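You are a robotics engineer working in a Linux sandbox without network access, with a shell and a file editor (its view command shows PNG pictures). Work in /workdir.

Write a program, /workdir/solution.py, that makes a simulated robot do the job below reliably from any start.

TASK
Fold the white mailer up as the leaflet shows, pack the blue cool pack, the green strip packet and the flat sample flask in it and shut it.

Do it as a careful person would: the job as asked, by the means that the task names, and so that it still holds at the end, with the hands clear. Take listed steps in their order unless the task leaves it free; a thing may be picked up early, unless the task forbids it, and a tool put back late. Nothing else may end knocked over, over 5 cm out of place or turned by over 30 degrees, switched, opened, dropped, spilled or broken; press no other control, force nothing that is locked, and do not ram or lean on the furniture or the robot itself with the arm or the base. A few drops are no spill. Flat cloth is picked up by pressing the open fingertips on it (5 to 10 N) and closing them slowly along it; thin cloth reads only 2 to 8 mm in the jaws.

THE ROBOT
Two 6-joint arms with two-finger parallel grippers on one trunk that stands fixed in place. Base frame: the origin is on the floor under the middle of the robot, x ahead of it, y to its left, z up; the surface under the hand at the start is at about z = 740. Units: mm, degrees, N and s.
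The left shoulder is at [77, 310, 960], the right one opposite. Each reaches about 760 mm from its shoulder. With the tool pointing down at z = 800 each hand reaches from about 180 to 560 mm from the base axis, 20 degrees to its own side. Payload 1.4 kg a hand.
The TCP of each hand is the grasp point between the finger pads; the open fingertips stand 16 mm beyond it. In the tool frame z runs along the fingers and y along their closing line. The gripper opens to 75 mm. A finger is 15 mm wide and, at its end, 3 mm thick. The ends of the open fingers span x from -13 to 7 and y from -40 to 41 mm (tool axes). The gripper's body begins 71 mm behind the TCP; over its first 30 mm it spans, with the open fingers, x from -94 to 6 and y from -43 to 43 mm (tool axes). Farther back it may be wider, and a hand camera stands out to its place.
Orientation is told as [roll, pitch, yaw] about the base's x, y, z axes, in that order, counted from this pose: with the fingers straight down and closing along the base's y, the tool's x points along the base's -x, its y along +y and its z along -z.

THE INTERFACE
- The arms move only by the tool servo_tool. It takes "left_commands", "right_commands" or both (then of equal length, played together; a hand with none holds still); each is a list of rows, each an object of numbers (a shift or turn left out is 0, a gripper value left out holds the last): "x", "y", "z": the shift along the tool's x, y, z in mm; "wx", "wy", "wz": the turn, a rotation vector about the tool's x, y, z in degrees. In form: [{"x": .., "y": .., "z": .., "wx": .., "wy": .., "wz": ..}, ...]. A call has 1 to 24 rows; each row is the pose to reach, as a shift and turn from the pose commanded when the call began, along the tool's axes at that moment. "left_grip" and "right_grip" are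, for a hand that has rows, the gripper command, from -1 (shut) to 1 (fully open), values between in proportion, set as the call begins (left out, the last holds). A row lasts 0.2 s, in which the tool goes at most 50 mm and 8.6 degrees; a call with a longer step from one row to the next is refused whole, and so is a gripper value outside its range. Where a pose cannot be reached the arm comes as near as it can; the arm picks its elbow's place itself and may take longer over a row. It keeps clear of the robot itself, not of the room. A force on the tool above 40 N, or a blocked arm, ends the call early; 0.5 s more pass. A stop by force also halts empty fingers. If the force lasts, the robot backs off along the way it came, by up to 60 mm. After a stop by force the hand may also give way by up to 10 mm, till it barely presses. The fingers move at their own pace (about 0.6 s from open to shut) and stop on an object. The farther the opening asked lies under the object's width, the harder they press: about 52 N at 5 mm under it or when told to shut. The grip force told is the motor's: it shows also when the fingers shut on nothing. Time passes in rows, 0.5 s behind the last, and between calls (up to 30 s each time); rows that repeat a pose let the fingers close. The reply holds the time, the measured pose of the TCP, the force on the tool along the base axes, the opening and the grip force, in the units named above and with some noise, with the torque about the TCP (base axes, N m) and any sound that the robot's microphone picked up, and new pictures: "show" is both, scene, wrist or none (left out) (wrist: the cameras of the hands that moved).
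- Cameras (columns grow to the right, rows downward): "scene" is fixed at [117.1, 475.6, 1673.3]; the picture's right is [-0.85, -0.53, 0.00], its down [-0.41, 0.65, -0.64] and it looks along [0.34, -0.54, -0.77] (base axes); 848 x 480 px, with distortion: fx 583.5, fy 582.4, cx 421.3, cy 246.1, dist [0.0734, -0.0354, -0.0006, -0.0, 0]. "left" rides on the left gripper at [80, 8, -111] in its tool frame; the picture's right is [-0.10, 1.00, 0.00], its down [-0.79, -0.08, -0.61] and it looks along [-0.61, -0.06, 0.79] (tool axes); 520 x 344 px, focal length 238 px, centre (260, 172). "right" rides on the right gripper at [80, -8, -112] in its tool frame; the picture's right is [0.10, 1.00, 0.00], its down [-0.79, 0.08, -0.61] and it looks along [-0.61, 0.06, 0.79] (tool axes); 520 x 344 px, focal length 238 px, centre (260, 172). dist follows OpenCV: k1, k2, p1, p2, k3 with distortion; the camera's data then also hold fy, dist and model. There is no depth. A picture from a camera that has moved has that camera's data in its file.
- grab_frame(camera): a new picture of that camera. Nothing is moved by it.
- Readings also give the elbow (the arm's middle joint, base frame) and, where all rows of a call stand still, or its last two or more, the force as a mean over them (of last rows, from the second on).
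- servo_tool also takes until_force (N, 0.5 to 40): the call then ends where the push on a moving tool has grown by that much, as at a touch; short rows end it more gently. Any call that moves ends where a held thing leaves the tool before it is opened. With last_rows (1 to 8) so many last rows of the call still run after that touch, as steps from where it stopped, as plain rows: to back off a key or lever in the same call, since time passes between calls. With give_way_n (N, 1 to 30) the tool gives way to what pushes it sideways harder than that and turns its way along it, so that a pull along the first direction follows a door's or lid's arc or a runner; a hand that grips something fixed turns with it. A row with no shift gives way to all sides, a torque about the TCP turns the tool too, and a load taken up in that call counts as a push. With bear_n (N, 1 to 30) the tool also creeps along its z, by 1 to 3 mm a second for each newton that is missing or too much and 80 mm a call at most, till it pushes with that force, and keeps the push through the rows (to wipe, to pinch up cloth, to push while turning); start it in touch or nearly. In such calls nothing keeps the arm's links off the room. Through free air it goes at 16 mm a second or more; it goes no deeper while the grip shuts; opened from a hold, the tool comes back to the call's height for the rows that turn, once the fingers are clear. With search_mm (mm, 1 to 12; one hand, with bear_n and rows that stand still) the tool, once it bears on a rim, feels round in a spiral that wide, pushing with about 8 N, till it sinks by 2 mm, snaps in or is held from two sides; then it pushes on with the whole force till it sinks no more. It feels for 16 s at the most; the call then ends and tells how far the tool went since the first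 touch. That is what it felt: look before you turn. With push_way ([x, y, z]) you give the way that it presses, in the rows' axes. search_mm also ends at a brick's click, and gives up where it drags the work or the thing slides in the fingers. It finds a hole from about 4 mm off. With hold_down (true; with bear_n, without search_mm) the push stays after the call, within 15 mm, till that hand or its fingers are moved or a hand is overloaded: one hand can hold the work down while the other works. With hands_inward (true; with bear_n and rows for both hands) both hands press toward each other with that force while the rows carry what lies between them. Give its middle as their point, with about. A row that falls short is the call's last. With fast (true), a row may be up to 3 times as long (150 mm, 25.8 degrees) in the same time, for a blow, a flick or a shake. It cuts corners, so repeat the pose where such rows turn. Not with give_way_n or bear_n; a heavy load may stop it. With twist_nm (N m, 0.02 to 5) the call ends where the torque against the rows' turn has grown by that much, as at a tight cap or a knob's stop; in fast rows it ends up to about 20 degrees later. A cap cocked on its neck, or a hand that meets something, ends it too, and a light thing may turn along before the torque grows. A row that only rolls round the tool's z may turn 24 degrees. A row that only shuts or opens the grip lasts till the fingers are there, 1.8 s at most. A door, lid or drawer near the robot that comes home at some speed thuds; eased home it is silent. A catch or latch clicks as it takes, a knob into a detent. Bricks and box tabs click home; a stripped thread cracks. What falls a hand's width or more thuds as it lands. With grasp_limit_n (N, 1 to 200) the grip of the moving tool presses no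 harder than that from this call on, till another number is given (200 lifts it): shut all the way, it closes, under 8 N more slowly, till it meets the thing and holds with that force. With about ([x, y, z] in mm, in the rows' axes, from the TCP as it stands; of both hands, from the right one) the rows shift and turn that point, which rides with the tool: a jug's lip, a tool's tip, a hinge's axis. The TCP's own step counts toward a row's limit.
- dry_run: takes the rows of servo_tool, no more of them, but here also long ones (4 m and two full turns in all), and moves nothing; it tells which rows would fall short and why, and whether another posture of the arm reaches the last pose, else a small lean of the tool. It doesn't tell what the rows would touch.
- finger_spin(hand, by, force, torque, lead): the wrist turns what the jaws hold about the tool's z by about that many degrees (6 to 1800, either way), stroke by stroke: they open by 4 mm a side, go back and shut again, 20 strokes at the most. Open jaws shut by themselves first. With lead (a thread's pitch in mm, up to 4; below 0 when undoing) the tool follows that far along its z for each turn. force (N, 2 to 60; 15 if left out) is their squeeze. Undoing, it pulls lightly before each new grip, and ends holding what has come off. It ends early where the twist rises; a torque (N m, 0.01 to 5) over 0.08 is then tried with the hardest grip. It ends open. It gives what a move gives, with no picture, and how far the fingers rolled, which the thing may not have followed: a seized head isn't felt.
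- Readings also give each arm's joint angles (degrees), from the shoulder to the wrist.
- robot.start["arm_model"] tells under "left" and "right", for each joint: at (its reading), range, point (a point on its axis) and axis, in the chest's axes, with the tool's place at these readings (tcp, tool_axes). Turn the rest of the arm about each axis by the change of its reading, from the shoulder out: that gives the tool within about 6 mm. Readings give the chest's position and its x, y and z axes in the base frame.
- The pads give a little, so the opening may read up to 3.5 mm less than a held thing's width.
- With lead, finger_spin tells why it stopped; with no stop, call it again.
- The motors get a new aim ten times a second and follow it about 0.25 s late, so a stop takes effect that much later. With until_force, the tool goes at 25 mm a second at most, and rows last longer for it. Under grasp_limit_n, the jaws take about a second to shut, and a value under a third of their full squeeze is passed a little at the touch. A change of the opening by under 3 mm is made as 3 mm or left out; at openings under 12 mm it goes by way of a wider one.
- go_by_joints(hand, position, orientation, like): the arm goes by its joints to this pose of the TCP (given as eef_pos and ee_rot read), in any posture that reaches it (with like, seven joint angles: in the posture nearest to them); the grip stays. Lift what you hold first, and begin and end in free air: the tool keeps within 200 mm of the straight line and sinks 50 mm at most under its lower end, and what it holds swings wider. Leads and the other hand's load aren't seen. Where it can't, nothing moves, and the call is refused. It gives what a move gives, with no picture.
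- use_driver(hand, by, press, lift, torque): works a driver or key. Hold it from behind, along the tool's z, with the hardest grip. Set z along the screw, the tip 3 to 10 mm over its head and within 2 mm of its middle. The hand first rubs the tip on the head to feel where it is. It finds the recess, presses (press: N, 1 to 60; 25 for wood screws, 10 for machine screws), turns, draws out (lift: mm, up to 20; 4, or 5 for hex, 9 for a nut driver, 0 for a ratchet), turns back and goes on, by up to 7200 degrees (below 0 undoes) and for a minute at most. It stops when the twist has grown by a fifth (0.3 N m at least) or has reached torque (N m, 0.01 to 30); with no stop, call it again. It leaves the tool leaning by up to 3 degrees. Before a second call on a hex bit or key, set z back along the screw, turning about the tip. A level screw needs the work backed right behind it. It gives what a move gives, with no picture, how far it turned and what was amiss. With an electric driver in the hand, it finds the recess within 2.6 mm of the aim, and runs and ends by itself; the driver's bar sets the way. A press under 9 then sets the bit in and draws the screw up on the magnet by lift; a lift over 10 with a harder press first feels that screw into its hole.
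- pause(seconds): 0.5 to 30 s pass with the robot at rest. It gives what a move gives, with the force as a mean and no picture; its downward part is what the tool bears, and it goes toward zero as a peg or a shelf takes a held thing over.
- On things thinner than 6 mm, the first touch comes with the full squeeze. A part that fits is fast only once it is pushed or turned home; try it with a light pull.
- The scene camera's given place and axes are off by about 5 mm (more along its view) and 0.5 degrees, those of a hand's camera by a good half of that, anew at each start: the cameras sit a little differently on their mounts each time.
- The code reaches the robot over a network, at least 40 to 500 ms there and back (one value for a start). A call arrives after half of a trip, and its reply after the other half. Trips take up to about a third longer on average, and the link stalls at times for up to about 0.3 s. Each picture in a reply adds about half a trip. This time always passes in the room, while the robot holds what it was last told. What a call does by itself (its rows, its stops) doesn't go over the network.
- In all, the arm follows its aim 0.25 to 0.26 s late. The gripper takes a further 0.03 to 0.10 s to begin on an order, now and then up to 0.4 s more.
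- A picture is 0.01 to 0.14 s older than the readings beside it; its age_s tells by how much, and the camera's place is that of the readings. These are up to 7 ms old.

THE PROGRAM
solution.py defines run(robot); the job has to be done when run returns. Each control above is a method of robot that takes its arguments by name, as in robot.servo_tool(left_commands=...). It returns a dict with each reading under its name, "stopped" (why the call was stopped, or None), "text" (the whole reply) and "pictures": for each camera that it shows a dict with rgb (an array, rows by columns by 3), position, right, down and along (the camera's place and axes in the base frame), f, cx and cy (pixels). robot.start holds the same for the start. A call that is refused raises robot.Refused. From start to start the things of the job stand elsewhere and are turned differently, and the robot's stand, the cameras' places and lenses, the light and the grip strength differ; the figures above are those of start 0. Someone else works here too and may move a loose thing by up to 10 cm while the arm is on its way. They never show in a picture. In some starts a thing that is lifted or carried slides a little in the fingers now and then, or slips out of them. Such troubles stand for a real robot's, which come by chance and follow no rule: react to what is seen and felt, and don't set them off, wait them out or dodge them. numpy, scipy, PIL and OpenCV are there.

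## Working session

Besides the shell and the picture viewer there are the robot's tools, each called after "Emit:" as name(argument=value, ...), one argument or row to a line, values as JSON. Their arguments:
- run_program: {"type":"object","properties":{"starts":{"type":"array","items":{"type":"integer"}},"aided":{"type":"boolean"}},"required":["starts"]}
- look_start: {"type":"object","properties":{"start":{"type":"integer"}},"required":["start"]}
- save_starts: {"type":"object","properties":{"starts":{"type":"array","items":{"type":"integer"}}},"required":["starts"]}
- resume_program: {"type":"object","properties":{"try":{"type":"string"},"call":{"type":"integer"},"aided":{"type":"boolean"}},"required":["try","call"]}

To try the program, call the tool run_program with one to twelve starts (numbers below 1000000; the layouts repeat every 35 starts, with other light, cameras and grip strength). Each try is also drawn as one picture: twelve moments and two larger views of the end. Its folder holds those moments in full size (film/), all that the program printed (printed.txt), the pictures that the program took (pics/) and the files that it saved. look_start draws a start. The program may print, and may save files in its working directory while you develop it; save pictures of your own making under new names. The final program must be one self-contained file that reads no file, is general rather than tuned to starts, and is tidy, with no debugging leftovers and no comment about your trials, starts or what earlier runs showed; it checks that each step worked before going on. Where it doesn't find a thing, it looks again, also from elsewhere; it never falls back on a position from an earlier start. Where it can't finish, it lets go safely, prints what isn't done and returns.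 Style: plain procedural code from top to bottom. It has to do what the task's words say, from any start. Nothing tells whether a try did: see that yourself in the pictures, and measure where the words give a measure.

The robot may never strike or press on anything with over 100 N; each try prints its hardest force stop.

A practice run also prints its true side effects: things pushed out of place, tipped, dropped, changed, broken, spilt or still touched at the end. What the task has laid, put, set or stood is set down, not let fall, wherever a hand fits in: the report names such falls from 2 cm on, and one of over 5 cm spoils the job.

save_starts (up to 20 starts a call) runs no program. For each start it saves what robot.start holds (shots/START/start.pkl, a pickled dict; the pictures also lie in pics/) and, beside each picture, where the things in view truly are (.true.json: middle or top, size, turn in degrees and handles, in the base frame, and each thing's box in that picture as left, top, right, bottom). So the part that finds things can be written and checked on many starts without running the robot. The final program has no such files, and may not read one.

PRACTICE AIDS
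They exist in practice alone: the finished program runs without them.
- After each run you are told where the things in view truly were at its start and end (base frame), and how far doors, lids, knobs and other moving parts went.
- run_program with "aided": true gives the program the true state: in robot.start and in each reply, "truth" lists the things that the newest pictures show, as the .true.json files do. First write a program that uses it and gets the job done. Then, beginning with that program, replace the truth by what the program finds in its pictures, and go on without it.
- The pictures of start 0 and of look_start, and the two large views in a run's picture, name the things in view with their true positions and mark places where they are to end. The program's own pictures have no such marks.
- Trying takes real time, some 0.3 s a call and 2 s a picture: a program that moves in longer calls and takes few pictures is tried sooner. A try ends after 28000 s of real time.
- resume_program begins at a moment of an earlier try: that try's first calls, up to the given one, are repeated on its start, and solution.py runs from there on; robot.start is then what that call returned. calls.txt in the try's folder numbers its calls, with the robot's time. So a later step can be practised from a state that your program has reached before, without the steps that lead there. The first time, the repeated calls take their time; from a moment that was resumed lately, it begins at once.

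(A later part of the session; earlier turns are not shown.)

Emit:
run_program(
  starts=[35,38,49,50,55,61,39,41,57,58,59,65],
  aided=true,
)

```text
start 35: the program ran to its end; ended at 599 s after 415 calls; force stops 1, the hardest at 40 N; side effects: none; picture: runs/067_start35/film.png
truly, at the start (base frame, mm): white mailer middle [420.0, -94.0, 741.0], turned -112.0 degrees; blue cool pack middle [429.0, 237.0, 748.0], turned 178.0 degrees; white mailer inside top [424.0, -95.0, 743.0], turned -112.0 degrees; green strip packet middle [625.0, 145.0, 748.0], turned 70.0 degrees; flat sample flask middle [694.0, -312.0, 750.0], turned -169.0 degrees; white mailer left front ear middle [387.0, 48.0, 741.0], turned to -0.0 degrees (shut 90.0, open 0.0); white mailer left inner wall middle [495.0, 91.0, 741.0], turned to 0.0 degrees (shut 90.0, open 0.0); white mailer left wall top middle [482.0, 59.0, 741.0], turned to 0.0 degrees (shut 90.0, open 0.0); white mailer left outer wall middle [469.0, 27.0, 741.0], turned to -0.0 degrees (shut 90.0, open 0.0); white mailer right front ear middle [298.0, -172.0, 741.0], turned to -0.0 degrees (shut 90.0, open 0.0); white mailer right outer wall middle [371.0, -214.0, 741.0], turned to -0.0 degrees (shut 90.0, open 0.0); white mailer right wall top middle [358.0, -247.0, 741.0], turned to 0.0 degrees (shut 90.0, open 0.0); white mailer front wall middle [341.0, -62.0, 741.0], turned to 0.0 degrees (shut 90.0, open 0.0); white mailer right inner wall middle [346.0, -278.0, 741.0], turned to 0.0 degrees (shut 90.0, open 0.0); white mailer right back ear middle [454.0, -235.0, 741.0], turned to 0.0 degrees (shut 90.0, open 0.0); white mailer left back ear middle [542.0, -15.0, 741.0], turned to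 0.0 degrees (shut 90.0, open 0.0)
truly, at the end (base frame, mm): white mailer middle [399.0, 4.0, 741.0], turned -87.0 degrees; blue cool pack middle [426.0, 416.0, 748.0], turned -180.0 degrees; white mailer inside top [403.0, 4.0, 743.0], turned -87.0 degrees; green strip packet middle [549.0, 417.0, 748.0], turned 0.0 degrees; flat sample flask middle [420.0, -441.0, 750.0], turned -179.0 degrees; white mailer left lid wing middle [450.0, 117.0, 857.0], turned to 0.1 degrees (shut 90.0, open 0.0); white mailer right lid wing middle [461.0, -104.0, 857.0], turned to 0.0 degrees (shut 90.0, open 0.0); white mailer tuck flap middle [458.0, 7.0, 937.0], turned to -0.1 degrees (shut 90.0, open 0.0); white mailer left wall top middle [394.0, 99.0, 805.0], turned to 84.7 degrees (shut 90.0, open 0.0); white mailer lid middle [455.0, 7.0, 857.0], turned to -1.3 degrees (shut 90.0, open 0.0); white mailer left outer wall middle [394.0, 102.0, 773.0], turned to 89.6 degrees (shut 90.0, open 0.0); white mailer left inner wall middle [395.0, 95.0, 774.0], turned to 94.7 degrees (shut 90.0, open 0.0); white mailer left back ear middle [425.0, 100.0, 772.0], turned to 89.5 degrees (shut 90.0, open 0.0); white mailer right front ear middle [374.0, -94.0, 771.0], turned to 87.1 degrees (shut 90.0, open 0.0); white mailer right back ear middle [449.0, -110.0, 772.0], turned to 25.2 degrees (shut 90.0, open 0.0); white mailer right inner wall middle [408.0, -189.0, 763.0], turned to -0.4 degrees (shut 90.0, open 0.0)
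truly, parts that move: white mailer left front ear turns from 90 (shut) to 0 (open) degrees: -0 at the start, -18.8 to 172 on the way, 89.5 at the end; white mailer left inner wall turns from 90 (shut) to 0 (open) degrees: 0 at the start, 0 to 113.9 on the way, 94.7 at the end; white mailer left wall top turns from 90 (shut) to 0 (open) degrees: 0 at the start, -0.1 to 95.8 on the way, 84.7 at the end; white mailer left outer wall turns from 90 (shut) to 0 (open) degrees: -0 at the start, -0 to 91.6 on the way, 89.6 at the end; white mailer right front ear turns from 90 (shut) to 0 (open) degrees: -0 at the start, -18.8 to 172 on the way, 87.1 at the end; white mailer right outer wall turns from 90 (shut) to 0 (open) degrees: -0 at the start, -0 to 3.4 on the way, 0.3 at the end; white mailer right wall top turns from 90 (shut) to 0 (open) degrees: 0 at the start, 0 to 67.1 on the way, 33.2 at the end; white mailer front wall turns from 90 (shut) to 0 (open) degrees: 0 at the start, 0 to 144.7 on the way, 91.2 at the end
Could not raise the front wall: stopped in row 9 (left hand): the force on the tool passed its limit at 40 N (the readings are from after the stop); the commanded pose is now the measured one
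Could not roll the right side wall: the side wall's tabs did not click home
Could not roll the right side wall: the side wall's tabs did not click home
Could not roll the right side wall: the side wall's tabs did not click home

start 38: the program ran to its end; ended at 596 s after 420 calls; force stops 0; side effects: none; picture: runs/067_start38/film.png
truly, at the start (base frame, mm): white mailer middle [294.0, 7.0, 741.0], turned -129.0 degrees; blue cool pack middle [237.0, 263.0, 748.0], turned 132.0 degrees; white mailer inside top [297.0, 4.0, 743.0], turned -129.0 degrees; green strip packet middle [366.0, 312.0, 748.0], turned 23.0 degrees; flat sample flask middle [329.0, -313.0, 750.0], turned -64.0 degrees; white mailer right outer wall middle [212.0, -94.0, 741.0], turned to -0.0 degrees (shut 90.0, open 0.0); white mailer right back ear middle [284.0, -138.0, 741.0], turned to 0.0 degrees (shut 90.0, open 0.0); white mailer back wall middle [360.0, -47.0, 741.0], turned to -0.0 degrees (shut 90.0, open 0.0); white mailer right wall top middle [190.0, -121.0, 741.0], turned to 0.0 degrees (shut 90.0, open 0.0); white mailer right front ear middle [153.0, -32.0, 741.0], turned to -0.0 degrees (shut 90.0, open 0.0); white mailer front wall middle [227.0, 61.0, 741.0], turned to 0.0 degrees (shut 90.0, open 0.0); white mailer left front ear middle [303.0, 152.0, 741.0], turned to -0.0 degrees (shut 90.0, open 0.0); white mailer left inner wall middle [419.0, 161.0, 741.0], turned to 0.0 degrees (shut 90.0, open 0.0); white mailer right inner wall middle [168.0, -148.0, 741.0], turned to 0.0 degrees (shut 90.0, open 0.0); white mailer left wall top middle [398.0, 135.0, 741.0], turned to 0.0 degrees (shut 90.0, open 0.0); white mailer right lid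 wing middle [356.0, -186.0, 741.0], turned to 0.0 degrees (shut 90.0, open 0.0)
truly, at the end (base frame, mm): white mailer right wall top middle [392.0, -80.0, 805.0], turned to 85.2 degrees (shut 90.0, open 0.0); white mailer left wall top middle [394.0, 110.0, 804.0], turned to 92.8 degrees (shut 90.0, open 0.0); white mailer right lid wing middle [393.0, -70.0, 779.0], turned to 94.1 degrees (shut 90.0, open 0.0); white mailer right outer wall middle [392.0, -83.0, 773.0], turned to 89.6 degrees (shut 90.0, open 0.0); white mailer right inner wall middle [392.0, -76.0, 774.0], turned to 94.1 degrees (shut 90.0, open 0.0); white mailer left lid wing middle [395.0, 100.0, 779.0], turned to 95.1 degrees (shut 90.0, open 0.0); white mailer left outer wall middle [394.0, 114.0, 773.0], turned to 89.6 degrees (shut 90.0, open 0.0); white mailer left inner wall middle [394.0, 107.0, 773.0], turned to 86.6 degrees (shut 90.0, open 0.0); white mailer lid middle [393.0, 15.0, 802.0], turned to 91.4 degrees (shut 90.0, open 0.0); white mailer front wall middle [339.0, 16.0, 773.0], turned to 89.3 degrees (shut 90.0, open 0.0); white mailer tuck flap middle [342.0, 16.0, 772.0], turned to 88.2 degrees (shut 90.0, open 0.0); white mailer back wall middle [446.0, 15.0, 773.0], turned to 91.1 degrees (shut 90.0, open 0.0); leaflet middle [731.0, -1.0, 873.0], turned -105.0 degrees
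truly, parts that move: white mailer right outer wall turns from 90 (shut) to 0 (open) degrees: -0 at the start, -0.2 to 90.5 on the way, 89.6 at the end; white mailer right back ear turns from 90 (shut) to 0 (open) degrees: 0 at the start, -1.9 to 170.2 on the way, 89.5 at the end; white mailer back wall turns from 90 (shut) to 0 (open) degrees: -0 at the start, -0.3 to 140.5 on the way, 91.1 at the end; white mailer right wall top turns from 90 (shut) to 0 (open) degrees: 0 at the start, -0.1 to 98.4 on the way, 85.2 at the end; white mailer right front ear turns from 90 (shut) to 0 (open) degrees: -0 at the start, -21.9 to 172 on the way, 89.5 at the end; white mailer front wall turns from 90 (shut) to 0 (open) degrees: 0 at the start, 0 to 145.9 on the way, 89.3 at the end; white mailer left front ear turns from 90 (shut) to 0 (open) degrees: -0 at the start, -21.9 to 172 on the way, 89.5 at the end; white mailer left inner wall turns from 90 (shut) to 0 (open) degrees: 0 at the start, 0 to 109.3 on the way, 86.6 at the end

start 49: the program ran to its end; ended at 648 s after 453 calls; force stops 1, the hardest at 40 N; side effects: none; picture: runs/067_start49/film.png
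truly, at the start (base frame, mm): white mailer middle [438.0, 51.0, 741.0], turned -99.0 degrees; blue cool pack middle [451.0, 452.0, 748.0], turned 69.0 degrees; white mailer inside top [442.0, 51.0, 743.0], turned -99.0 degrees; green strip packet middle [591.0, 350.0, 748.0], turned 177.0 degrees; flat sample flask middle [603.0, -181.0, 750.0], turned -144.0 degrees; white mailer right front ear middle [335.0, -52.0, 741.0], turned to -0.0 degrees (shut 90.0, open 0.0); white mailer front wall middle [354.0, 65.0, 741.0], turned to 0.0 degrees (shut 90.0, open 0.0); white mailer right outer wall middle [417.0, -77.0, 741.0], turned to -0.0 degrees (shut 90.0, open 0.0); white mailer right wall top middle [411.0, -111.0, 741.0], turned to 0.0 degrees (shut 90.0, open 0.0); white mailer right inner wall middle [405.0, -145.0, 741.0], turned to 0.0 degrees (shut 90.0, open 0.0); white mailer right back ear middle [501.0, -79.0, 741.0], turned to 0.0 degrees (shut 90.0, open 0.0); white mailer left front ear middle [375.0, 182.0, 741.0], turned to -0.0 degrees (shut 90.0, open 0.0); white mailer back wall middle [522.0, 37.0, 741.0], turned to -0.0 degrees (shut 90.0, open 0.0); white mailer left outer wall middle [459.0, 180.0, 741.0], turned to -0.0 degrees (shut 90.0, open 0.0); white mailer right lid wing middle [587.0, -85.0, 741.0], turned to 0.0 degrees (shut 90.0, open 0.0); white mailer left wall top middle [465.0, 214.0, 741.0], turned to 0.0 degrees (shut 90.0, open 0.0)
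truly, at the end (base frame, mm): white mailer middle [387.0, 4.0, 741.0], turned -88.0 degrees; white mailer left wall top middle [383.0, 100.0, 805.0], turned to 83.6 degrees (shut 90.0, open 0.0); white mailer right wall top middle [390.0, -91.0, 805.0], turned to 83.7 degrees (shut 90.0, open 0.0); white mailer left lid wing middle [379.0, 89.0, 799.0], turned to 94.9 degrees (shut 90.0, open 0.0); white mailer right lid wing middle [385.0, -81.0, 799.0], turned to 94.1 degrees (shut 90.0, open 0.0); white mailer left outer wall middle [383.0, 103.0, 773.0], turned to 89.6 degrees (shut 90.0, open 0.0); white mailer right outer wall middle [390.0, -94.0, 773.0], turned to 89.6 degrees (shut 90.0, open 0.0); white mailer lid middle [390.0, 5.0, 821.0], turned to 70.5 degrees (shut 90.0, open 0.0); white mailer tuck flap middle [338.0, 3.0, 810.0], turned to 103.3 degrees (shut 90.0, open 0.0); white mailer front wall middle [332.0, 3.0, 773.0], turned to 89.4 degrees (shut 90.0, open 0.0); white mailer back wall middle [440.0, 6.0, 773.0], turned to 91.1 degrees (shut 90.0, open 0.0)
truly, parts that move: white mailer right front ear turns from 90 (shut) to 0 (open) degrees: -0 at the start, -22.2 to 172 on the way, 89.5 at the end; white mailer front wall turns from 90 (shut) to 0 (open) degrees: 0 at the start, 0 to 146 on the way, 89.4 at the end; white mailer right outer wall turns from 90 (shut) to 0 (open) degrees: -0 at the start, -0.1 to 90.4 on the way, 89.6 at the end; white mailer right wall top turns from 90 (shut) to 0 (open) degrees: 0 at the start, -0.2 to 98.7 on the way, 83.7 at the end; white mailer right inner wall turns from 90 (shut) to 0 (open) degrees: 0 at the start, 0 to 109.7 on the way, 95.6 at the end; white mailer right back ear turns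 from 90 (shut) to 0 (open) degrees: 0 at the start, -1.1 to 172 on the way, 89.5 at the end; white mailer left front ear turns from 90 (shut) to 0 (open) degrees: -0 at the start, -22.2 to 172 on the way, 89.5 at the end; white mailer back wall turns from 90 (shut) to 0 (open) degrees: -0 at the start, -0.2 to 141.2 on the way, 91.1 at the end
Could not lay the cool pack aside: stopped in row 5 (left hand): the held thing left the tool; the commanded pose is now the measured one
Could not press the lid shut: the lid does not stay shut
Could not press the lid shut: the lid does not stay shut
Could not press the lid shut: stopped in row 9 (right hand): the force on the tool passed its limit at 40 N (the readings are from after the stop); the commanded pose is now the measured one

start 50: the program ran to its end; ended at 756 s after 455 calls; force stops 1, the hardest at 40 N; side effects: none; picture: runs/067_start50/film.png
truly, at the start (base frame, mm): white mailer middle [356.0, 65.0, 741.0], turned -171.0 degrees; blue cool pack middle [279.0, 321.0, 748.0], turned -135.0 degrees; white mailer inside top [356.0, 62.0, 743.0], turned -171.0 degrees; green strip packet middle [458.0, 334.0, 748.0], turned 86.0 degrees; flat sample flask middle [443.0, -327.0, 750.0], turned -47.0 degrees; white mailer front wall middle [342.0, 150.0, 741.0], turned to 0.0 degrees (shut 90.0, open 0.0); white mailer right back ear middle [252.0, -37.0, 741.0], turned to 0.0 degrees (shut 90.0, open 0.0); white mailer left front ear middle [459.0, 167.0, 741.0], turned to -0.0 degrees (shut 90.0, open 0.0); white mailer right front ear middle [225.0, 130.0, 741.0], turned to -0.0 degrees (shut 90.0, open 0.0); white mailer right lid wing middle [274.0, -120.0, 741.0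], turned to 0.0 degrees (shut 90.0, open 0.0); white mailer right outer wall middle [227.0, 45.0, 741.0], turned to -0.0 degrees (shut 90.0, open 0.0); white mailer back wall middle [369.0, -19.0, 741.0], turned to -0.0 degrees (shut 90.0, open 0.0); white mailer right wall top middle [193.0, 39.0, 741.0], turned to -0.0 degrees (shut 90.0, open 0.0); white mailer lid middle [383.0, -102.0, 741.0], turned to -0.0 degrees (shut 90.0, open 0.0); white mailer right inner wall middle [159.0, 34.0, 741.0], turned to -0.0 degrees (shut 90.0, open 0.0); white mailer left outer wall middle [484.0, 86.0, 741.0], turned to -0.0 degrees (shut 90.0, open 0.0)
truly, at the end (base frame, mm): white mailer right wall top middle [399.0, -96.0, 805.0], turned to 84.9 degrees (shut 90.0, open 0.0); white mailer left wall top middle [406.0, 94.0, 805.0], turned to 84.9 degrees (shut 90.0, open 0.0); white mailer right lid wing middle [400.0, -86.0, 779.0], turned to 94.4 degrees (shut 90.0, open 0.0); white mailer right outer wall middle [399.0, -99.0, 773.0], turned to 89.6 degrees (shut 90.0, open 0.0); white mailer left lid wing middle [407.0, 84.0, 779.0], turned to 95.6 degrees (shut 90.0, open 0.0); white mailer right inner wall middle [399.0, -92.0, 774.0], turned to 94.4 degrees (shut 90.0, open 0.0); white mailer left outer wall middle [406.0, 97.0, 773.0], turned to 89.6 degrees (shut 90.0, open 0.0); white mailer left inner wall middle [406.0, 90.0, 774.0], turned to 94.4 degrees (shut 90.0, open 0.0); white mailer lid middle [403.0, -1.0, 802.0], turned to 91.3 degrees (shut 90.0, open 0.0); white mailer front wall middle [348.0, 1.0, 773.0], turned to 89.3 degrees (shut 90.0, open 0.0); white mailer tuck flap middle [351.0, 1.0, 772.0], turned to 88.3 degrees (shut 90.0,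 open 0.0); white mailer back wall middle [456.0, -3.0, 773.0], turned to 91.1 degrees (shut 90.0, open 0.0); leaflet middle [751.0, 41.0, 873.0], turned -86.0 degrees
truly, parts that move: white mailer front wall turns from 90 (shut) to 0 (open) degrees: 0 at the start, 0 to 145.7 on the way, 89.3 at the end; white mailer right back ear turns from 90 (shut) to 0 (open) degrees: 0 at the start, -1 to 172 on the way, 89.5 at the end; white mailer left front ear turns from 90 (shut) to 0 (open) degrees: -0 at the start, -21.3 to 172 on the way, 89.5 at the end; white mailer right front ear turns from 90 (shut) to 0 (open) degrees: -0 at the start, -21.3 to 172 on the way, 89.5 at the end; white mailer right lid wing turns from 90 (shut) to 0 (open) degrees: 0 at the start, 0 to 172 on the way, 94.4 at the end; white mailer right outer wall turns from 90 (shut) to 0 (open) degrees: -0 at the start, -0 to 90.4 on the way, 89.6 at the end; white mailer back wall turns from 90 (shut) to 0 (open) degrees: -0 at the start, -0.3 to 140.6 on the way, 91.1 at the end; white mailer right wall top turns from 90 (shut) to 0 (open) degrees: -0 at the start, -0.2 to 98.1 on the way, 84.9 at the end
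Could not raise the front wall: stopped in row 9 (left hand): the force on the tool passed its limit at 40 N (the readings are from after the stop); the commanded pose is now the measured one

start 55: the program ran to its end; ended at 727 s after 437 calls; force stops 0; side effects: none; picture: runs/067_start55/film.png
truly, at the start (base frame, mm): white mailer middle [500.0, -54.0, 741.0], turned 174.0 degrees; blue cool pack middle [402.0, 226.0, 748.0], turned 175.0 degrees; white mailer inside top [500.0, -58.0, 743.0], turned 174.0 degrees; green strip packet middle [549.0, 171.0, 748.0], turned -155.0 degrees; flat sample flask middle [662.0, -361.0, 750.0], turned -101.0 degrees; white mailer right lid wing middle [373.0, -211.0, 741.0], turned to 0.0 degrees (shut 90.0, open 0.0); white mailer right back ear middle [373.0, -125.0, 741.0], turned to 0.0 degrees (shut 90.0, open 0.0); white mailer right inner wall middle [302.0, -33.0, 741.0], turned to -0.0 degrees (shut 90.0, open 0.0); white mailer right wall top middle [336.0, -37.0, 741.0], turned to -0.0 degrees (shut 90.0, open 0.0); white mailer right outer wall middle [371.0, -40.0, 741.0], turned to -0.0 degrees (shut 90.0, open 0.0); white mailer lid middle [483.0, -222.0, 741.0], turned to -0.0 degrees (shut 90.0, open 0.0); white mailer back wall middle [491.0, -139.0, 741.0], turned to -0.0 degrees (shut 90.0, open 0.0); white mailer tuck flap middle [475.0, -302.0, 741.0], turned to -0.0 degrees (shut 90.0, open 0.0); white mailer right front ear middle [391.0, 42.0, 741.0], turned to -0.0 degrees (shut 90.0, open 0.0); white mailer front wall middle [509.0, 31.0, 741.0], turned to 0.0 degrees (shut 90.0, open 0.0); white mailer left lid wing middle [592.0, -234.0, 741.0], turned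 to 0.0 degrees (shut 90.0, open 0.0)
truly, at the end (base frame, mm): white mailer right wall top middle [388.0, -91.0, 805.0], turned to 85.3 degrees (shut 90.0, open 0.0); white mailer left wall top middle [396.0, 99.0, 805.0], turned to 85.0 degrees (shut 90.0, open 0.0); white mailer right lid wing middle [389.0, -81.0, 779.0], turned to 95.4 degrees (shut 90.0, open 0.0); white mailer left lid wing middle [397.0, 89.0, 779.0], turned to 95.3 degrees (shut 90.0, open 0.0); white mailer right outer wall middle [387.0, -94.0, 773.0], turned to 89.6 degrees (shut 90.0, open 0.0); white mailer right inner wall middle [388.0, -87.0, 774.0], turned to 94.0 degrees (shut 90.0, open 0.0); white mailer left outer wall middle [397.0, 103.0, 773.0], turned to 89.6 degrees (shut 90.0, open 0.0); white mailer left inner wall middle [396.0, 96.0, 774.0], turned to 94.3 degrees (shut 90.0, open 0.0); white mailer lid middle [392.0, 4.0, 802.0], turned to 91.4 degrees (shut 90.0, open 0.0); white mailer front wall middle [338.0, 7.0, 773.0], turned to 89.2 degrees (shut 90.0, open 0.0); white mailer tuck flap middle [341.0, 7.0, 772.0], turned to 88.2 degrees (shut 90.0, open 0.0); white mailer back wall middle [445.0, 2.0, 773.0], turned to 91.2 degrees (shut 90.0, open 0.0)
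truly, parts that move: white mailer right lid wing turns from 90 (shut) to 0 (open) degrees: 0 at the start, 0 to 172 on the way, 95.4 at the end; white mailer right back ear turns from 90 (shut) to 0 (open) degrees: 0 at the start, -1.1 to 172 on the way, 89.5 at the end; white mailer right inner wall turns from 90 (shut) to 0 (open) degrees: -0 at the start, -0 to 109.9 on the way, 94 at the end; white mailer right wall top turns from 90 (shut) to 0 (open) degrees: -0 at the start, -0.1 to 98 on the way, 85.3 at the end; white mailer right outer wall turns from 90 (shut) to 0 (open) degrees: -0 at the start, -0 to 90.5 on the way, 89.6 at the end; white mailer lid turns from 90 (shut) to 0 (open) degrees: -0 at the start, -7.1 to 91.4 on the way, 91.4 at the end; white mailer back wall turns from 90 (shut) to 0 (open) degrees: -0 at the start, -0.2 to 140.8 on the way, 91.2 at the end; white mailer tuck flap turns from 90 (shut) to 0 (open) degrees: -0 at the start, -1 to 130.8 on the way, 88.2 at the end

start 61: the program ran to its end; ended at 812 s after 488 calls; force stops 0; side effects: none; picture: runs/067_start61/film.png
truly, at the start (base frame, mm): white mailer middle [311.0, -5.0, 741.0], turned 144.0 degrees; blue cool pack middle [285.0, 477.0, 748.0], turned 79.0 degrees; white mailer inside top [309.0, -8.0, 743.0], turned 144.0 degrees; green strip packet middle [481.0, 416.0, 748.0], turned -172.0 degrees; flat sample flask middle [396.0, -304.0, 750.0], turned -10.0 degrees; white mailer back wall middle [261.0, -74.0, 741.0], turned to -0.0 degrees (shut 90.0, open 0.0); white mailer lid middle [212.0, -142.0, 741.0], turned to -0.0 degrees (shut 90.0, open 0.0); white mailer right back ear middle [166.0, -3.0, 741.0], turned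 to 0.0 degrees (shut 90.0, open 0.0); white mailer right front ear middle [265.0, 133.0, 741.0], turned to -0.0 degrees (shut 90.0, open 0.0); white mailer left back ear middle [358.0, -143.0, 741.0], turned to 0.0 degrees (shut 90.0, open 0.0); white mailer right outer wall middle [206.0, 71.0, 741.0], turned to -0.0 degrees (shut 90.0, open 0.0); white mailer right lid wing middle [122.0, -77.0, 741.0], turned to 0.0 degrees (shut 90.0, open 0.0); white mailer front wall middle [362.0, 64.0, 741.0], turned to 0.0 degrees (shut 90.0, open 0.0); white mailer left outer wall middle [416.0, -82.0, 741.0], turned to -0.0 degrees (shut 90.0, open 0.0); white mailer left lid wing middle [301.0, -207.0, 741.0], turned to 0.0 degrees (shut 90.0, open 0.0); white mailer right wall top middle [178.0, 92.0, 741.0], turned to -0.0 degrees (shut 90.0, open 0.0)
truly, at the end (base frame, mm): white mailer middle [396.0, 3.0, 741.0], turned -90.0 degrees; white mailer right wall top middle [396.0, -92.0, 805.0], turned to 84.9 degrees (shut 90.0, open 0.0); white mailer right lid wing middle [392.0, -82.0, 799.0], turned to 95.3 degrees (shut 90.0, open 0.0); white mailer left wall top middle [397.0, 99.0, 805.0], turned to 84.4 degrees (shut 90.0, open 0.0); white mailer left lid wing middle [392.0, 88.0, 799.0], turned to 95.6 degrees (shut 90.0, open 0.0); white mailer right outer wall middle [396.0, -95.0, 773.0], turned to 89.6 degrees (shut 90.0, open 0.0); white mailer lid middle [399.0, 3.0, 821.0], turned to 70.9 degrees (shut 90.0, open 0.0); white mailer left outer wall middle [397.0, 102.0, 773.0], turned to 89.6 degrees (shut 90.0, open 0.0); white mailer tuck flap middle [347.0, 3.0, 809.0], turned to 103.2 degrees (shut 90.0, open 0.0); white mailer front wall middle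 [342.0, 4.0, 773.0], turned to 89.3 degrees (shut 90.0, open 0.0); white mailer back wall middle [450.0, 3.0, 773.0], turned to 91.1 degrees (shut 90.0, open 0.0); leaflet middle [758.0, 97.0, 873.0], turned -80.0 degrees
truly, parts that move: white mailer back wall turns from 90 (shut) to 0 (open) degrees: -0 at the start, -0.2 to 141.3 on the way, 91.1 at the end; white mailer lid turns from 90 (shut) to 0 (open) degrees: -0 at the start, -8.7 to 91.5 on the way, 70.9 at the end; white mailer right back ear turns from 90 (shut) to 0 (open) degrees: 0 at the start, -1.1 to 172 on the way, 89.5 at the end; white mailer right front ear turns from 90 (shut) to 0 (open) degrees: -0 at the start, -21.4 to 172 on the way, 89.5 at the end; white mailer left back ear turns from 90 (shut) to 0 (open) degrees: 0 at the start, -10.9 to 168.9 on the way, 89.5 at the end; white mailer right outer wall turns from 90 (shut) to 0 (open) degrees: -0 at the start, -0 to 90.4 on the way, 89.6 at the end; white mailer right lid wing turns from 90 (shut) to 0 (open) degrees: 0 at the start, 0 to 172 on the way, 95.3 at the end; white mailer front wall turns from 90 (shut) to 0 (open) degrees: 0 at the start, 0 to 145.7 on the way, 89.3 at the end
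Could not slide the blank into place: row 6 is out of reach
While withdrawing the left hand: row 1 is out of reach
While withdrawing the left hand: row 1 is out of reach
Could not press the lid shut: the lid does not stay shut
Could not press the lid shut: the lid does not stay shut
Could not press the lid shut: the lid does not stay shut

start 39: the program ran to its end; ended at 554 s after 441 calls; force stops 0; side effects: none; picture: runs/067_start39/film.png
truly, at the start (base frame, mm): white mailer middle [394.0, 80.0, 741.0], turned -132.0 degrees; blue cool pack middle [296.0, 416.0, 748.0], turned -9.0 degrees; white mailer inside top [397.0, 78.0, 743.0], turned -132.0 degrees; green strip packet middle [520.0, 350.0, 748.0], turned -56.0 degrees; flat sample flask middle [484.0, -298.0, 750.0], turned 97.0 degrees; white mailer right inner wall middle [260.0, -67.0, 741.0], turned to 0.0 degrees (shut 90.0, open 0.0); white mailer right wall top middle [283.0, -42.0, 741.0], turned to 0.0 degrees (shut 90.0, open 0.0); white mailer left front ear middle [412.0, 225.0, 741.0], turned to -0.0 degrees (shut 90.0, open 0.0); white mailer front wall middle [331.0, 138.0, 741.0], turned to 0.0 degrees (shut 90.0, open 0.0); white mailer right outer wall middle [307.0, -16.0, 741.0], turned to -0.0 degrees (shut 90.0, open 0.0); white mailer right back ear middle [377.0, -64.0, 741.0], turned to 0.0 degrees (shut 90.0, open 0.0); white mailer right front ear middle [252.0, 49.0, 741.0], turned to -0.0 degrees (shut 90.0, open 0.0); white mailer left outer wall middle [481.0, 177.0, 741.0], turned to -0.0 degrees (shut 90.0, open 0.0); white mailer left wall top middle [505.0, 203.0, 741.0], turned to 0.0 degrees (shut 90.0, open 0.0); white mailer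 right lid wing middle [446.0, -115.0, 741.0], turned to 0.0 degrees (shut 90.0, open 0.0); white mailer left inner wall middle [528.0, 228.0, 741.0], turned to 0.0 degrees (shut 90.0, open 0.0)
truly, at the end (base frame, mm): white mailer middle [385.0, 0.0, 741.0], turned -66.0 degrees; blue cool pack middle [390.0, 0.0, 751.0], turned -66.0 degrees; white mailer inside top [389.0, 1.0, 743.0], turned -66.0 degrees; green strip packet middle [382.0, 5.0, 768.0], turned -66.0 degrees; flat sample flask middle [442.0, -174.0, 761.0], turned -60.0 degrees; white mailer left lid wing middle [391.0, 123.0, 857.0], turned to -1.3 degrees (shut 90.0, open 0.0); white mailer tuck flap middle [439.0, 24.0, 937.0], turned to -0.3 degrees (shut 90.0, open 0.0); white mailer right lid wing middle [482.0, -78.0, 857.0], turned to 0.1 degrees (shut 90.0, open 0.0); white mailer left wall top middle [346.0, 86.0, 805.0], turned to 81.2 degrees (shut 90.0, open 0.0); white mailer right wall top middle [424.0, -87.0, 805.0], turned to 85.1 degrees (shut 90.0, open 0.0); white mailer lid middle [436.0, 23.0, 857.0], turned to -1.4 degrees (shut 90.0, open 0.0); white mailer left outer wall middle [345.0, 89.0, 773.0], turned to 89.6 degrees (shut 90.0, open 0.0); white mailer left inner wall middle [348.0, 83.0, 775.0], turned to 98.1 degrees (shut 90.0, open 0.0); white mailer right inner wall middle [423.0, -84.0, 774.0], turned to 94.2 degrees (shut 90.0, open 0.0); white mailer right outer wall middle [426.0, -90.0, 773.0], turned to 89.6 degrees (shut 90.0, open 0.0); white mailer front wall middle [336.0, -23.0, 773.0], turned to 89.2 degrees (shut 90.0, open 0.0)
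truly, parts that move: white mailer right inner wall turns from 90 (shut) to 0 (open) degrees: 0 at the start, 0 to 111.4 on the way, 94.2 at the end; white mailer right wall top turns from 90 (shut) to 0 (open) degrees: 0 at the start, -0.1 to 98.2 on the way, 85.1 at the end; white mailer left front ear turns from 90 (shut) to 0 (open) degrees: -0 at the start, -22.3 to 172 on the way, 89.5 at the end; white mailer front wall turns from 90 (shut) to 0 (open) degrees: 0 at the start, 0 to 146.1 on the way, 89.2 at the end; white mailer right outer wall turns from 90 (shut) to 0 (open) degrees: -0 at the start, -0 to 90.4 on the way, 89.6 at the end; white mailer right back ear turns from 90 (shut) to 0 (open) degrees: 0 at the start, -1.1 to 172 on the way, 89.5 at the end; white mailer right front ear turns from 90 (shut) to 0 (open) degrees: -0 at the start, -22.3 to 172 on the way, 89.5 at the end; white mailer left outer wall turns from 90 (shut) to 0 (open) degrees: -0 at the start, -0 to 91.1 on the way, 89.6 at the end
Could not pack the cool pack: stopped in row 8 (left hand): the held thing left the tool; the commanded pose is now the measured one
Could not pack the flask: stopped in row 14 (right hand): the held thing left the tool; the commanded pose is now the measured one
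Could not pack the flask: the flask could not be picked up
Could not pack the flask: the flask could not be picked up

start 41: the program ran to its end; ended at 704 s after 436 calls; force stops 0; side effects: none; picture: runs/067_start41/film.png
truly, at the start (base frame, mm): white mailer middle [469.0, -62.0, 741.0], turned -73.0 degrees; blue cool pack middle [675.0, 328.0, 748.0], turned 172.0 degrees; white mailer inside top [473.0, -61.0, 743.0], turned -73.0 degrees; green strip packet middle [532.0, 204.0, 748.0], turned -81.0 degrees; flat sample flask middle [645.0, -347.0, 750.0], turned -29.0 degrees; white mailer front wall middle [388.0, -87.0, 741.0], turned to 0.0 degrees (shut 90.0, open 0.0); white mailer right front ear middle [424.0, -200.0, 741.0], turned to -0.0 degrees (shut 90.0, open 0.0); white mailer left front ear middle [354.0, 27.0, 741.0], turned to -0.0 degrees (shut 90.0, open 0.0); white mailer right outer wall middle [508.0, -186.0, 741.0], turned to -0.0 degrees (shut 90.0, open 0.0); white mailer right wall top middle [518.0, -220.0, 741.0], turned to 0.0 degrees (shut 90.0, open 0.0); white mailer left outer wall middle [431.0, 62.0, 741.0], turned to -0.0 degrees (shut 90.0, open 0.0); white mailer right inner wall middle [528.0, -252.0, 741.0], turned to 0.0 degrees (shut 90.0, open 0.0); white mailer left wall top middle [420.0, 95.0, 741.0], turned to 0.0 degrees (shut 90.0, open 0.0); white mailer back wall middle [551.0, -37.0, 741.0], turned to -0.0 degrees (shut 90.0, open 0.0); white mailer right back ear middle [585.0, -151.0, 741.0], turned to 0.0 degrees (shut 90.0, open 0.0); white mailer left inner wall middle [410.0, 128.0, 741.0], turned to 0.0 degrees (shut 90.0, open 0.0)
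truly, at the end (base frame, mm): white mailer right wall top middle [389.0, -90.0, 805.0], turned to 84.7 degrees (shut 90.0, open 0.0); white mailer left wall top middle [400.0, 100.0, 805.0], turned to 85.5 degrees (shut 90.0, open 0.0); white mailer right lid wing middle [391.0, -80.0, 779.0], turned to 93.6 degrees (shut 90.0, open 0.0); white mailer left lid wing middle [400.0, 90.0, 779.0], turned to 95.2 degrees (shut 90.0, open 0.0); white mailer right outer wall middle [389.0, -93.0, 773.0], turned to 89.6 degrees (shut 90.0, open 0.0); white mailer left outer wall middle [400.0, 103.0, 773.0], turned to 89.6 degrees (shut 90.0, open 0.0); white mailer right inner wall middle [389.0, -86.0, 774.0], turned to 94.6 degrees (shut 90.0, open 0.0); white mailer left inner wall middle [399.0, 96.0, 774.0], turned to 93.8 degrees (shut 90.0, open 0.0); white mailer lid middle [395.0, 5.0, 802.0], turned to 91.4 degrees (shut 90.0, open 0.0); white mailer front wall middle [340.0, 8.0, 773.0], turned to 89.2 degrees (shut 90.0, open 0.0); white mailer tuck flap middle [343.0, 8.0, 772.0], turned to 88.2 degrees (shut 90.0, open 0.0); white mailer back wall middle [448.0, 2.0, 773.0], turned to 91.2 degrees (shut 90.0, open 0.0)
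truly, parts that move: white mailer front wall turns from 90 (shut) to 0 (open) degrees: 0 at the start, 0 to 145.1 on the way, 89.2 at the end; white mailer right front ear turns from 90 (shut) to 0 (open) degrees: -0 at the start, -19.8 to 172 on the way, 89.5 at the end; white mailer left front ear turns from 90 (shut) to 0 (open) degrees: -0 at the start, -19.8 to 172 on the way, 89.5 at the end; white mailer right outer wall turns from 90 (shut) to 0 (open) degrees: -0 at the start, -0 to 90.4 on the way, 89.6 at the end; white mailer right wall top turns from 90 (shut) to 0 (open) degrees: 0 at the start, -0.1 to 98.1 on the way, 84.7 at the end; white mailer left outer wall turns from 90 (shut) to 0 (open) degrees: -0 at the start, -0 to 90.8 on the way, 89.6 at the end; white mailer right inner wall turns from 90 (shut) to 0 (open) degrees: 0 at the start, 0 to 110.4 on the way, 94.6 at the end; white mailer left wall top turns from 90 (shut) to 0 (open) degrees: 0 at the start, 0 to 98.2 on the way, 85.5 at the end

start 57: the program ran to its end; ended at 624 s after 440 calls; force stops 0; side effects: none; picture: runs/067_start57/film.png
truly, at the start (base frame, mm): white mailer middle [511.0, 34.0, 741.0], turned 151.0 degrees; blue cool pack middle [467.0, 399.0, 748.0], turned 70.0 degrees; white mailer inside top [509.0, 30.0, 743.0], turned 151.0 degrees; green strip packet middle [549.0, 344.0, 748.0], turned -100.0 degrees; flat sample flask middle [399.0, -317.0, 750.0], turned -169.0 degrees; white mailer right lid wing middle [333.0, -62.0, 741.0], turned to 0.0 degrees (shut 90.0, open 0.0); white mailer right back ear middle [366.0, 17.0, 741.0], turned to 0.0 degrees (shut 90.0, open 0.0); white mailer lid middle [430.0, -115.0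, 741.0], turned to -0.0 degrees (shut 90.0, open 0.0); white mailer tuck flap middle [391.0, -185.0, 741.0], turned to -0.0 degrees (shut 90.0, open 0.0); white mailer right wall top middle [366.0, 113.0, 741.0], turned to 0.0 degrees (shut 90.0, open 0.0); white mailer right inner wall middle [336.0, 129.0, 741.0], turned to 0.0 degrees (shut 90.0, open 0.0); white mailer right outer wall middle [397.0, 96.0, 741.0], turned to -0.0 degrees (shut 90.0, open 0.0); white mailer back wall middle [470.0, -41.0, 741.0], turned to -0.0 degrees (shut 90.0, open 0.0); white mailer left lid wing middle [527.0, -168.0, 741.0], turned to 0.0 degrees (shut 90.0, open 0.0); white mailer right front ear middle [447.0, 165.0, 741.0], turned to -0.0 degrees (shut 90.0, open 0.0); white mailer left back ear middle [575.0, -97.0, 741.0], turned to 0.0 degrees (shut 90.0, open 0.0)
truly, at the end (base frame, mm): white mailer left wall top middle [394.0, 105.0, 805.0], turned to 83.2 degrees (shut 90.0, open 0.0); white mailer right wall top middle [387.0, -85.0, 805.0], turned to 85.0 degrees (shut 90.0, open 0.0); white mailer left lid wing middle [395.0, 95.0, 779.0], turned to 94.7 degrees (shut 90.0, open 0.0); white mailer left outer wall middle [395.0, 108.0, 773.0], turned to 89.6 degrees (shut 90.0, open 0.0); white mailer right lid wing middle [389.0, -76.0, 779.0], turned to 93.9 degrees (shut 90.0, open 0.0); white mailer left inner wall middle [394.0, 101.0, 774.0], turned to 96.1 degrees (shut 90.0, open 0.0); white mailer right outer wall middle [387.0, -89.0, 773.0], turned to 89.6 degrees (shut 90.0, open 0.0); white mailer right inner wall middle [387.0, -82.0, 774.0], turned to 94.3 degrees (shut 90.0, open 0.0); white mailer lid middle [391.0, 10.0, 802.0], turned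 to 91.4 degrees (shut 90.0, open 0.0); white mailer front wall middle [336.0, 12.0, 773.0], turned to 89.3 degrees (shut 90.0, open 0.0); white mailer tuck flap middle [339.0, 12.0, 772.0], turned to 88.2 degrees (shut 90.0, open 0.0); white mailer back wall middle [444.0, 8.0, 773.0], turned to 91.1 degrees (shut 90.0, open 0.0)
truly, parts that move: white mailer right lid wing turns from 90 (shut) to 0 (open) degrees: 0 at the start, 0 to 172 on the way, 93.9 at the end; white mailer right back ear turns from 90 (shut) to 0 (open) degrees: 0 at the start, -1.1 to 172 on the way, 89.5 at the end; white mailer lid turns from 90 (shut) to 0 (open) degrees: -0 at the start, -7.5 to 91.4 on the way, 91.4 at the end; white mailer tuck flap turns from 90 (shut) to 0 (open) degrees: -0 at the start, -1.9 to 132.8 on the way, 88.2 at the end; white mailer right wall top turns from 90 (shut) to 0 (open) degrees: 0 at the start, -0.1 to 98.4 on the way, 85 at the end; white mailer right inner wall turns from 90 (shut) to 0 (open) degrees: 0 at the start, 0 to 110 on the way, 94.3 at the end; white mailer right outer wall turns from 90 (shut) to 0 (open) degrees: -0 at the start, -0.1 to 90.4 on the way, 89.6 at the end; white mailer back wall turns from 90 (shut) to 0 (open) degrees: -0 at the start, -0.2 to 140.7 on the way, 91.1 at the end

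start 58: the program ran to its end; ended at 740 s after 427 calls; force stops 0; side effects: none; picture: runs/067_start58/film.png
truly, at the start (base frame, mm): white mailer middle [534.0, 11.0, 741.0], turned 61.0 degrees; blue cool pack middle [399.0, 300.0, 748.0], turned 146.0 degrees; white mailer inside top [530.0, 13.0, 743.0], turned 61.0 degrees; green strip packet middle [539.0, 259.0, 748.0], turned -172.0 degrees; flat sample flask middle [454.0, -451.0, 750.0], turned -26.0 degrees; white mailer left inner wall middle [437.0, -162.0, 741.0], turned to 0.0 degrees (shut 90.0, open 0.0); white mailer left wall top middle [453.0, -133.0, 741.0], turned to 0.0 degrees (shut 90.0, open 0.0); white mailer tuck flap middle [316.0, 133.0, 741.0], turned to -0.0 degrees (shut 90.0, open 0.0); white mailer left back ear middle [403.0, -51.0, 741.0], turned to 0.0 degrees (shut 90.0, open 0.0); white mailer left outer wall middle [470.0, -102.0, 741.0], turned to -0.0 degrees (shut 90.0, open 0.0); white mailer lid middle [386.0, 94.0, 741.0], turned to -0.0 degrees (shut 90.0, open 0.0); white mailer left lid wing middle [332.0, -2.0, 741.0], turned to 0.0 degrees (shut 90.0, open 0.0); white mailer right lid wing middle [440.0, 190.0, 741.0], turned to 0.0 degrees (shut 90.0, open 0.0); white mailer left front ear middle [549.0, -133.0, 741.0], turned to -0.0 degrees (shut 90.0, open 0.0); white mailer back wall middle [459.0, 53.0, 741.0], turned to -0.0 degrees (shut 90.0, open 0.0); white mailer right back ear middle [518.0, 156.0, 741.0], turned to 0.0 degrees (shut 90.0, open 0.0)
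truly, at the end (base frame, mm): white mailer middle [390.0, 2.0, 741.0], turned -89.0 degrees; white mailer left wall top middle [388.0, 97.0, 805.0], turned to 83.5 degrees (shut 90.0, open 0.0); white mailer right wall top middle [391.0, -93.0, 805.0], turned to 85.2 degrees (shut 90.0, open 0.0); white mailer left lid wing middle [390.0, 87.0, 779.0], turned to 94.7 degrees (shut 90.0, open 0.0); white mailer left outer wall middle [388.0, 100.0, 773.0], turned to 89.6 degrees (shut 90.0, open 0.0); white mailer left inner wall middle [388.0, 93.0, 774.0], turned to 95.8 degrees (shut 90.0, open 0.0); white mailer right lid wing middle [392.0, -83.0, 779.0], turned to 94.6 degrees (shut 90.0, open 0.0); white mailer right outer wall middle [391.0, -97.0, 773.0], turned to 89.6 degrees (shut 90.0, open 0.0); white mailer right inner wall middle [391.0, -90.0, 774.0], turned to 94.1 degrees (shut 90.0, open 0.0); white mailer lid middle [390.0, 2.0, 802.0], turned to 91.3 degrees (shut 90.0, open 0.0); white mailer front wall middle [335.0, 1.0, 773.0], turned to 89.2 degrees (shut 90.0, open 0.0); white mailer tuck flap middle [338.0, 1.0, 772.0], turned to 88.3 degrees (shut 90.0, open 0.0); white mailer back wall middle [443.0, 3.0, 773.0], turned to 91.2 degrees (shut 90.0, open 0.0)
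truly, parts that move: white mailer left inner wall turns from 90 (shut) to 0 (open) degrees: 0 at the start, 0 to 110.7 on the way, 95.8 at the end; white mailer left wall top turns from 90 (shut) to 0 (open) degrees: 0 at the start, 0 to 96.1 on the way, 83.5 at the end; white mailer tuck flap turns from 90 (shut) to 0 (open) degrees: -0 at the start, -0.9 to 139.7 on the way, 88.3 at the end; white mailer left back ear turns from 90 (shut) to 0 (open) degrees: 0 at the start, -9.6 to 171.7 on the way, 89.5 at the end; white mailer left outer wall turns from 90 (shut) to 0 (open) degrees: -0 at the start, -0 to 91.2 on the way, 89.6 at the end; white mailer lid turns from 90 (shut) to 0 (open) degrees: -0 at the start, -7.8 to 91.4 on the way, 91.3 at the end; white mailer left lid wing turns from 90 (shut) to 0 (open) degrees: 0 at the start, -1.6 to 172 on the way, 94.7 at the end; white mailer right lid wing turns from 90 (shut) to 0 (open) degrees: 0 at the start, 0 to 172 on the way, 94.6 at the end

start 59: the program ran to its end; ended at 741 s after 473 calls; force stops 1, the hardest at 40 N; side effects: none; picture: runs/067_start59/film.png
truly, at the start (base frame, mm): white mailer middle [311.0, 34.0, 741.0], turned -89.0 degrees; blue cool pack middle [307.0, 365.0, 748.0], turned 22.0 degrees; white mailer inside top [315.0, 34.0, 743.0], turned -89.0 degrees; green strip packet middle [428.0, 276.0, 748.0], turned 46.0 degrees; flat sample flask middle [335.0, -309.0, 750.0], turned 4.0 degrees; white mailer right front ear middle [230.0, -87.0, 741.0], turned to -0.0 degrees (shut 90.0, open 0.0); white mailer right outer wall middle [314.0, -96.0, 741.0], turned to -0.0 degrees (shut 90.0, open 0.0); white mailer right wall top middle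 [315.0, -131.0, 741.0], turned to 0.0 degrees (shut 90.0, open 0.0); white mailer front wall middle [226.0, 31.0, 741.0], turned to 0.0 degrees (shut 90.0, open 0.0); white mailer right inner wall middle [316.0, -166.0, 741.0], turned to 0.0 degrees (shut 90.0, open 0.0); white mailer left outer wall middle [308.0, 164.0, 741.0], turned to -0.0 degrees (shut 90.0, open 0.0); white mailer left wall top middle [307.0, 198.0, 741.0], turned to 0.0 degrees (shut 90.0, open 0.0); white mailer right back ear middle [398.0, -83.0, 741.0], turned to 0.0 degrees (shut 90.0, open 0.0); white mailer left front ear middle [224.0, 150.0, 741.0], turned to -0.0 degrees (shut 90.0, open 0.0); white mailer left inner wall middle [306.0, 233.0, 741.0], turned to 0.0 degrees (shut 90.0, open 0.0); white mailer left back ear middle [392.0, 154.0, 741.0], turned to 0.0 degrees (shut 90.0, open 0.0)
truly, at the end (base frame, mm): white mailer left wall top middle [390.0, 104.0, 805.0], turned to 82.9 degrees (shut 90.0, open 0.0); white mailer right wall top middle [384.0, -86.0, 805.0], turned to 85.0 degrees (shut 90.0, open 0.0); white mailer left lid wing middle [390.0, 93.0, 779.0], turned to 95.6 degrees (shut 90.0, open 0.0); white mailer right lid wing middle [386.0, -76.0, 779.0], turned to 95.3 degrees (shut 90.0, open 0.0); white mailer left outer wall middle [390.0, 107.0, 773.0], turned to 89.6 degrees (shut 90.0, open 0.0); white mailer left inner wall middle [389.0, 100.0, 774.0], turned to 96.4 degrees (shut 90.0, open 0.0); white mailer right outer wall middle [384.0, -90.0, 773.0], turned to 89.6 degrees (shut 90.0, open 0.0); white mailer right inner wall middle [384.0, -83.0, 774.0], turned to 94.3 degrees (shut 90.0, open 0.0); white mailer lid middle [387.0, 9.0,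 802.0], turned to 91.5 degrees (shut 90.0, open 0.0); white mailer front wall middle [333.0, 10.0, 773.0], turned to 89.3 degrees (shut 90.0, open 0.0); white mailer tuck flap middle [336.0, 10.0, 772.0], turned to 88.1 degrees (shut 90.0, open 0.0); white mailer back wall middle [440.0, 7.0, 773.0], turned to 91.1 degrees (shut 90.0, open 0.0); leaflet middle [759.0, -30.0, 873.0], turned -91.0 degrees
truly, parts that move: white mailer right front ear turns from 90 (shut) to 0 (open) degrees: -0 at the start, -22.5 to 172 on the way, 89.5 at the end; white mailer right outer wall turns from 90 (shut) to 0 (open) degrees: -0 at the start, -0 to 90.4 on the way, 89.6 at the end; white mailer right wall top turns from 90 (shut) to 0 (open) degrees: 0 at the start, -0.1 to 98.2 on the way, 85 at the end; white mailer front wall turns from 90 (shut) to 0 (open) degrees: 0 at the start, 0 to 146.1 on the way, 89.3 at the end; white mailer right inner wall turns from 90 (shut) to 0 (open) degrees: 0 at the start, 0 to 109.1 on the way, 94.3 at the end; white mailer left outer wall turns from 90 (shut) to 0 (open) degrees: -0 at the start, -0 to 91.1 on the way, 89.6 at the end; white mailer left wall top turns from 90 (shut) to 0 (open) degrees: 0 at the start, -0.1 to 96.6 on the way, 82.9 at the end; white mailer right back ear turns from 90 (shut) to 0 (open) degrees: 0 at the start, -1 to 170.8 on the way, 89.5 at the end
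Could not roll the left side wall: stopped in row 5 (left hand): the force on the tool passed its limit at 40 N (the readings are from after the stop); the commanded pose is now the measured one
Could not roll the left side wall: the mailer was not seen

start 65: the program ran to its end; ended at 633 s after 450 calls; force stops 0; side effects: none; picture: runs/067_start65/film.png
truly, at the start (base frame, mm): white mailer middle [442.0, -31.0, 741.0], turned -125.0 degrees; blue cool pack middle [461.0, 384.0, 748.0], turned 123.0 degrees; white mailer inside top [445.0, -33.0, 743.0], turned -125.0 degrees; green strip packet middle [673.0, 236.0, 748.0], turned -112.0 degrees; flat sample flask middle [520.0, -358.0, 750.0], turned -56.0 degrees; white mailer right front ear middle [305.0, -81.0, 741.0], turned to -0.0 degrees (shut 90.0, open 0.0); white mailer right wall top middle [348.0, -167.0, 741.0], turned to 0.0 degrees (shut 90.0, open 0.0); white mailer right outer wall middle [368.0, -138.0, 741.0], turned to -0.0 degrees (shut 90.0, open 0.0); white mailer right inner wall middle [328.0, -195.0, 741.0], turned to 0.0 degrees (shut 90.0, open 0.0); white mailer right back ear middle [443.0, -177.0, 741.0], turned to 0.0 degrees (shut 90.0, open 0.0); white mailer front wall middle [372.0, 17.0, 741.0], turned to 0.0 degrees (shut 90.0, open 0.0); white mailer back wall middle [512.0, -80.0, 741.0], turned to -0.0 degrees (shut 90.0, open 0.0); white mailer left front ear middle [440.0, 114.0, 741.0], turned to -0.0 degrees (shut 90.0, open 0.0); white mailer right lid wing middle [518.0, -218.0, 741.0], turned to 0.0 degrees (shut 90.0, open 0.0); white mailer lid middle [581.0, -128.0, 741.0], turned to -0.0 degrees (shut 90.0, open 0.0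); white mailer left outer wall middle [516.0, 76.0, 741.0], turned to -0.0 degrees (shut 90.0, open 0.0)
truly, at the end (base frame, mm): white mailer left wall top middle [376.0, 101.0, 805.0], turned to 87.7 degrees (shut 90.0, open 0.0); white mailer right wall top middle [388.0, -89.0, 805.0], turned to 85.3 degrees (shut 90.0, open 0.0); white mailer left lid wing middle [378.0, 91.0, 779.0], turned to 95.0 degrees (shut 90.0, open 0.0); white mailer left outer wall middle [376.0, 105.0, 773.0], turned to 89.6 degrees (shut 90.0, open 0.0); white mailer left inner wall middle [376.0, 98.0, 774.0], turned to 91.7 degrees (shut 90.0, open 0.0); white mailer right lid wing middle [388.0, -78.0, 779.0], turned to 95.3 degrees (shut 90.0, open 0.0); white mailer lid middle [382.0, 6.0, 802.0], turned to 91.4 degrees (shut 90.0, open 0.0); white mailer right outer wall middle [388.0, -92.0, 773.0], turned to 89.6 degrees (shut 90.0, open 0.0); white mailer right inner wall middle [388.0, -85.0, 774.0], turned to 94.1 degrees (shut 90.0, open 0.0); white mailer front wall middle [328.0, 3.0, 773.0], turned to 89.2 degrees (shut 90.0, open 0.0); white mailer tuck flap middle [331.0, 3.0, 772.0], turned to 88.2 degrees (shut 90.0, open 0.0); white mailer back wall middle [435.0, 10.0, 773.0], turned to 91.2 degrees (shut 90.0, open 0.0)
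truly, parts that move: white mailer right front ear turns from 90 (shut) to 0 (open) degrees: -0 at the start, -20.2 to 172 on the way, 89.5 at the end; white mailer right wall top turns from 90 (shut) to 0 (open) degrees: 0 at the start, -0.2 to 98 on the way, 85.3 at the end; white mailer right outer wall turns from 90 (shut) to 0 (open) degrees: -0 at the start, -0.1 to 90.4 on the way, 89.6 at the end; white mailer right inner wall turns from 90 (shut) to 0 (open) degrees: 0 at the start, 0 to 109.5 on the way, 94.1 at the end; white mailer right back ear turns from 90 (shut) to 0 (open) degrees: 0 at the start, -1.1 to 171.8 on the way, 89.5 at the end; white mailer front wall turns from 90 (shut) to 0 (open) degrees: 0 at the start, 0 to 145.3 on the way, 89.2 at the end; white mailer back wall turns from 90 (shut) to 0 (open) degrees: -0 at the start, -0.3 to 140.7 on the way, 91.2 at the end; white mailer left front ear turns from 90 (shut) to 0 (open) degrees: -0 at the start, -20.2 to 172 on the way, 89.5 at the end
Could not pack the flask: stopped in row 13 (right hand): the held thing left the tool; the commanded pose is now the measured one
```

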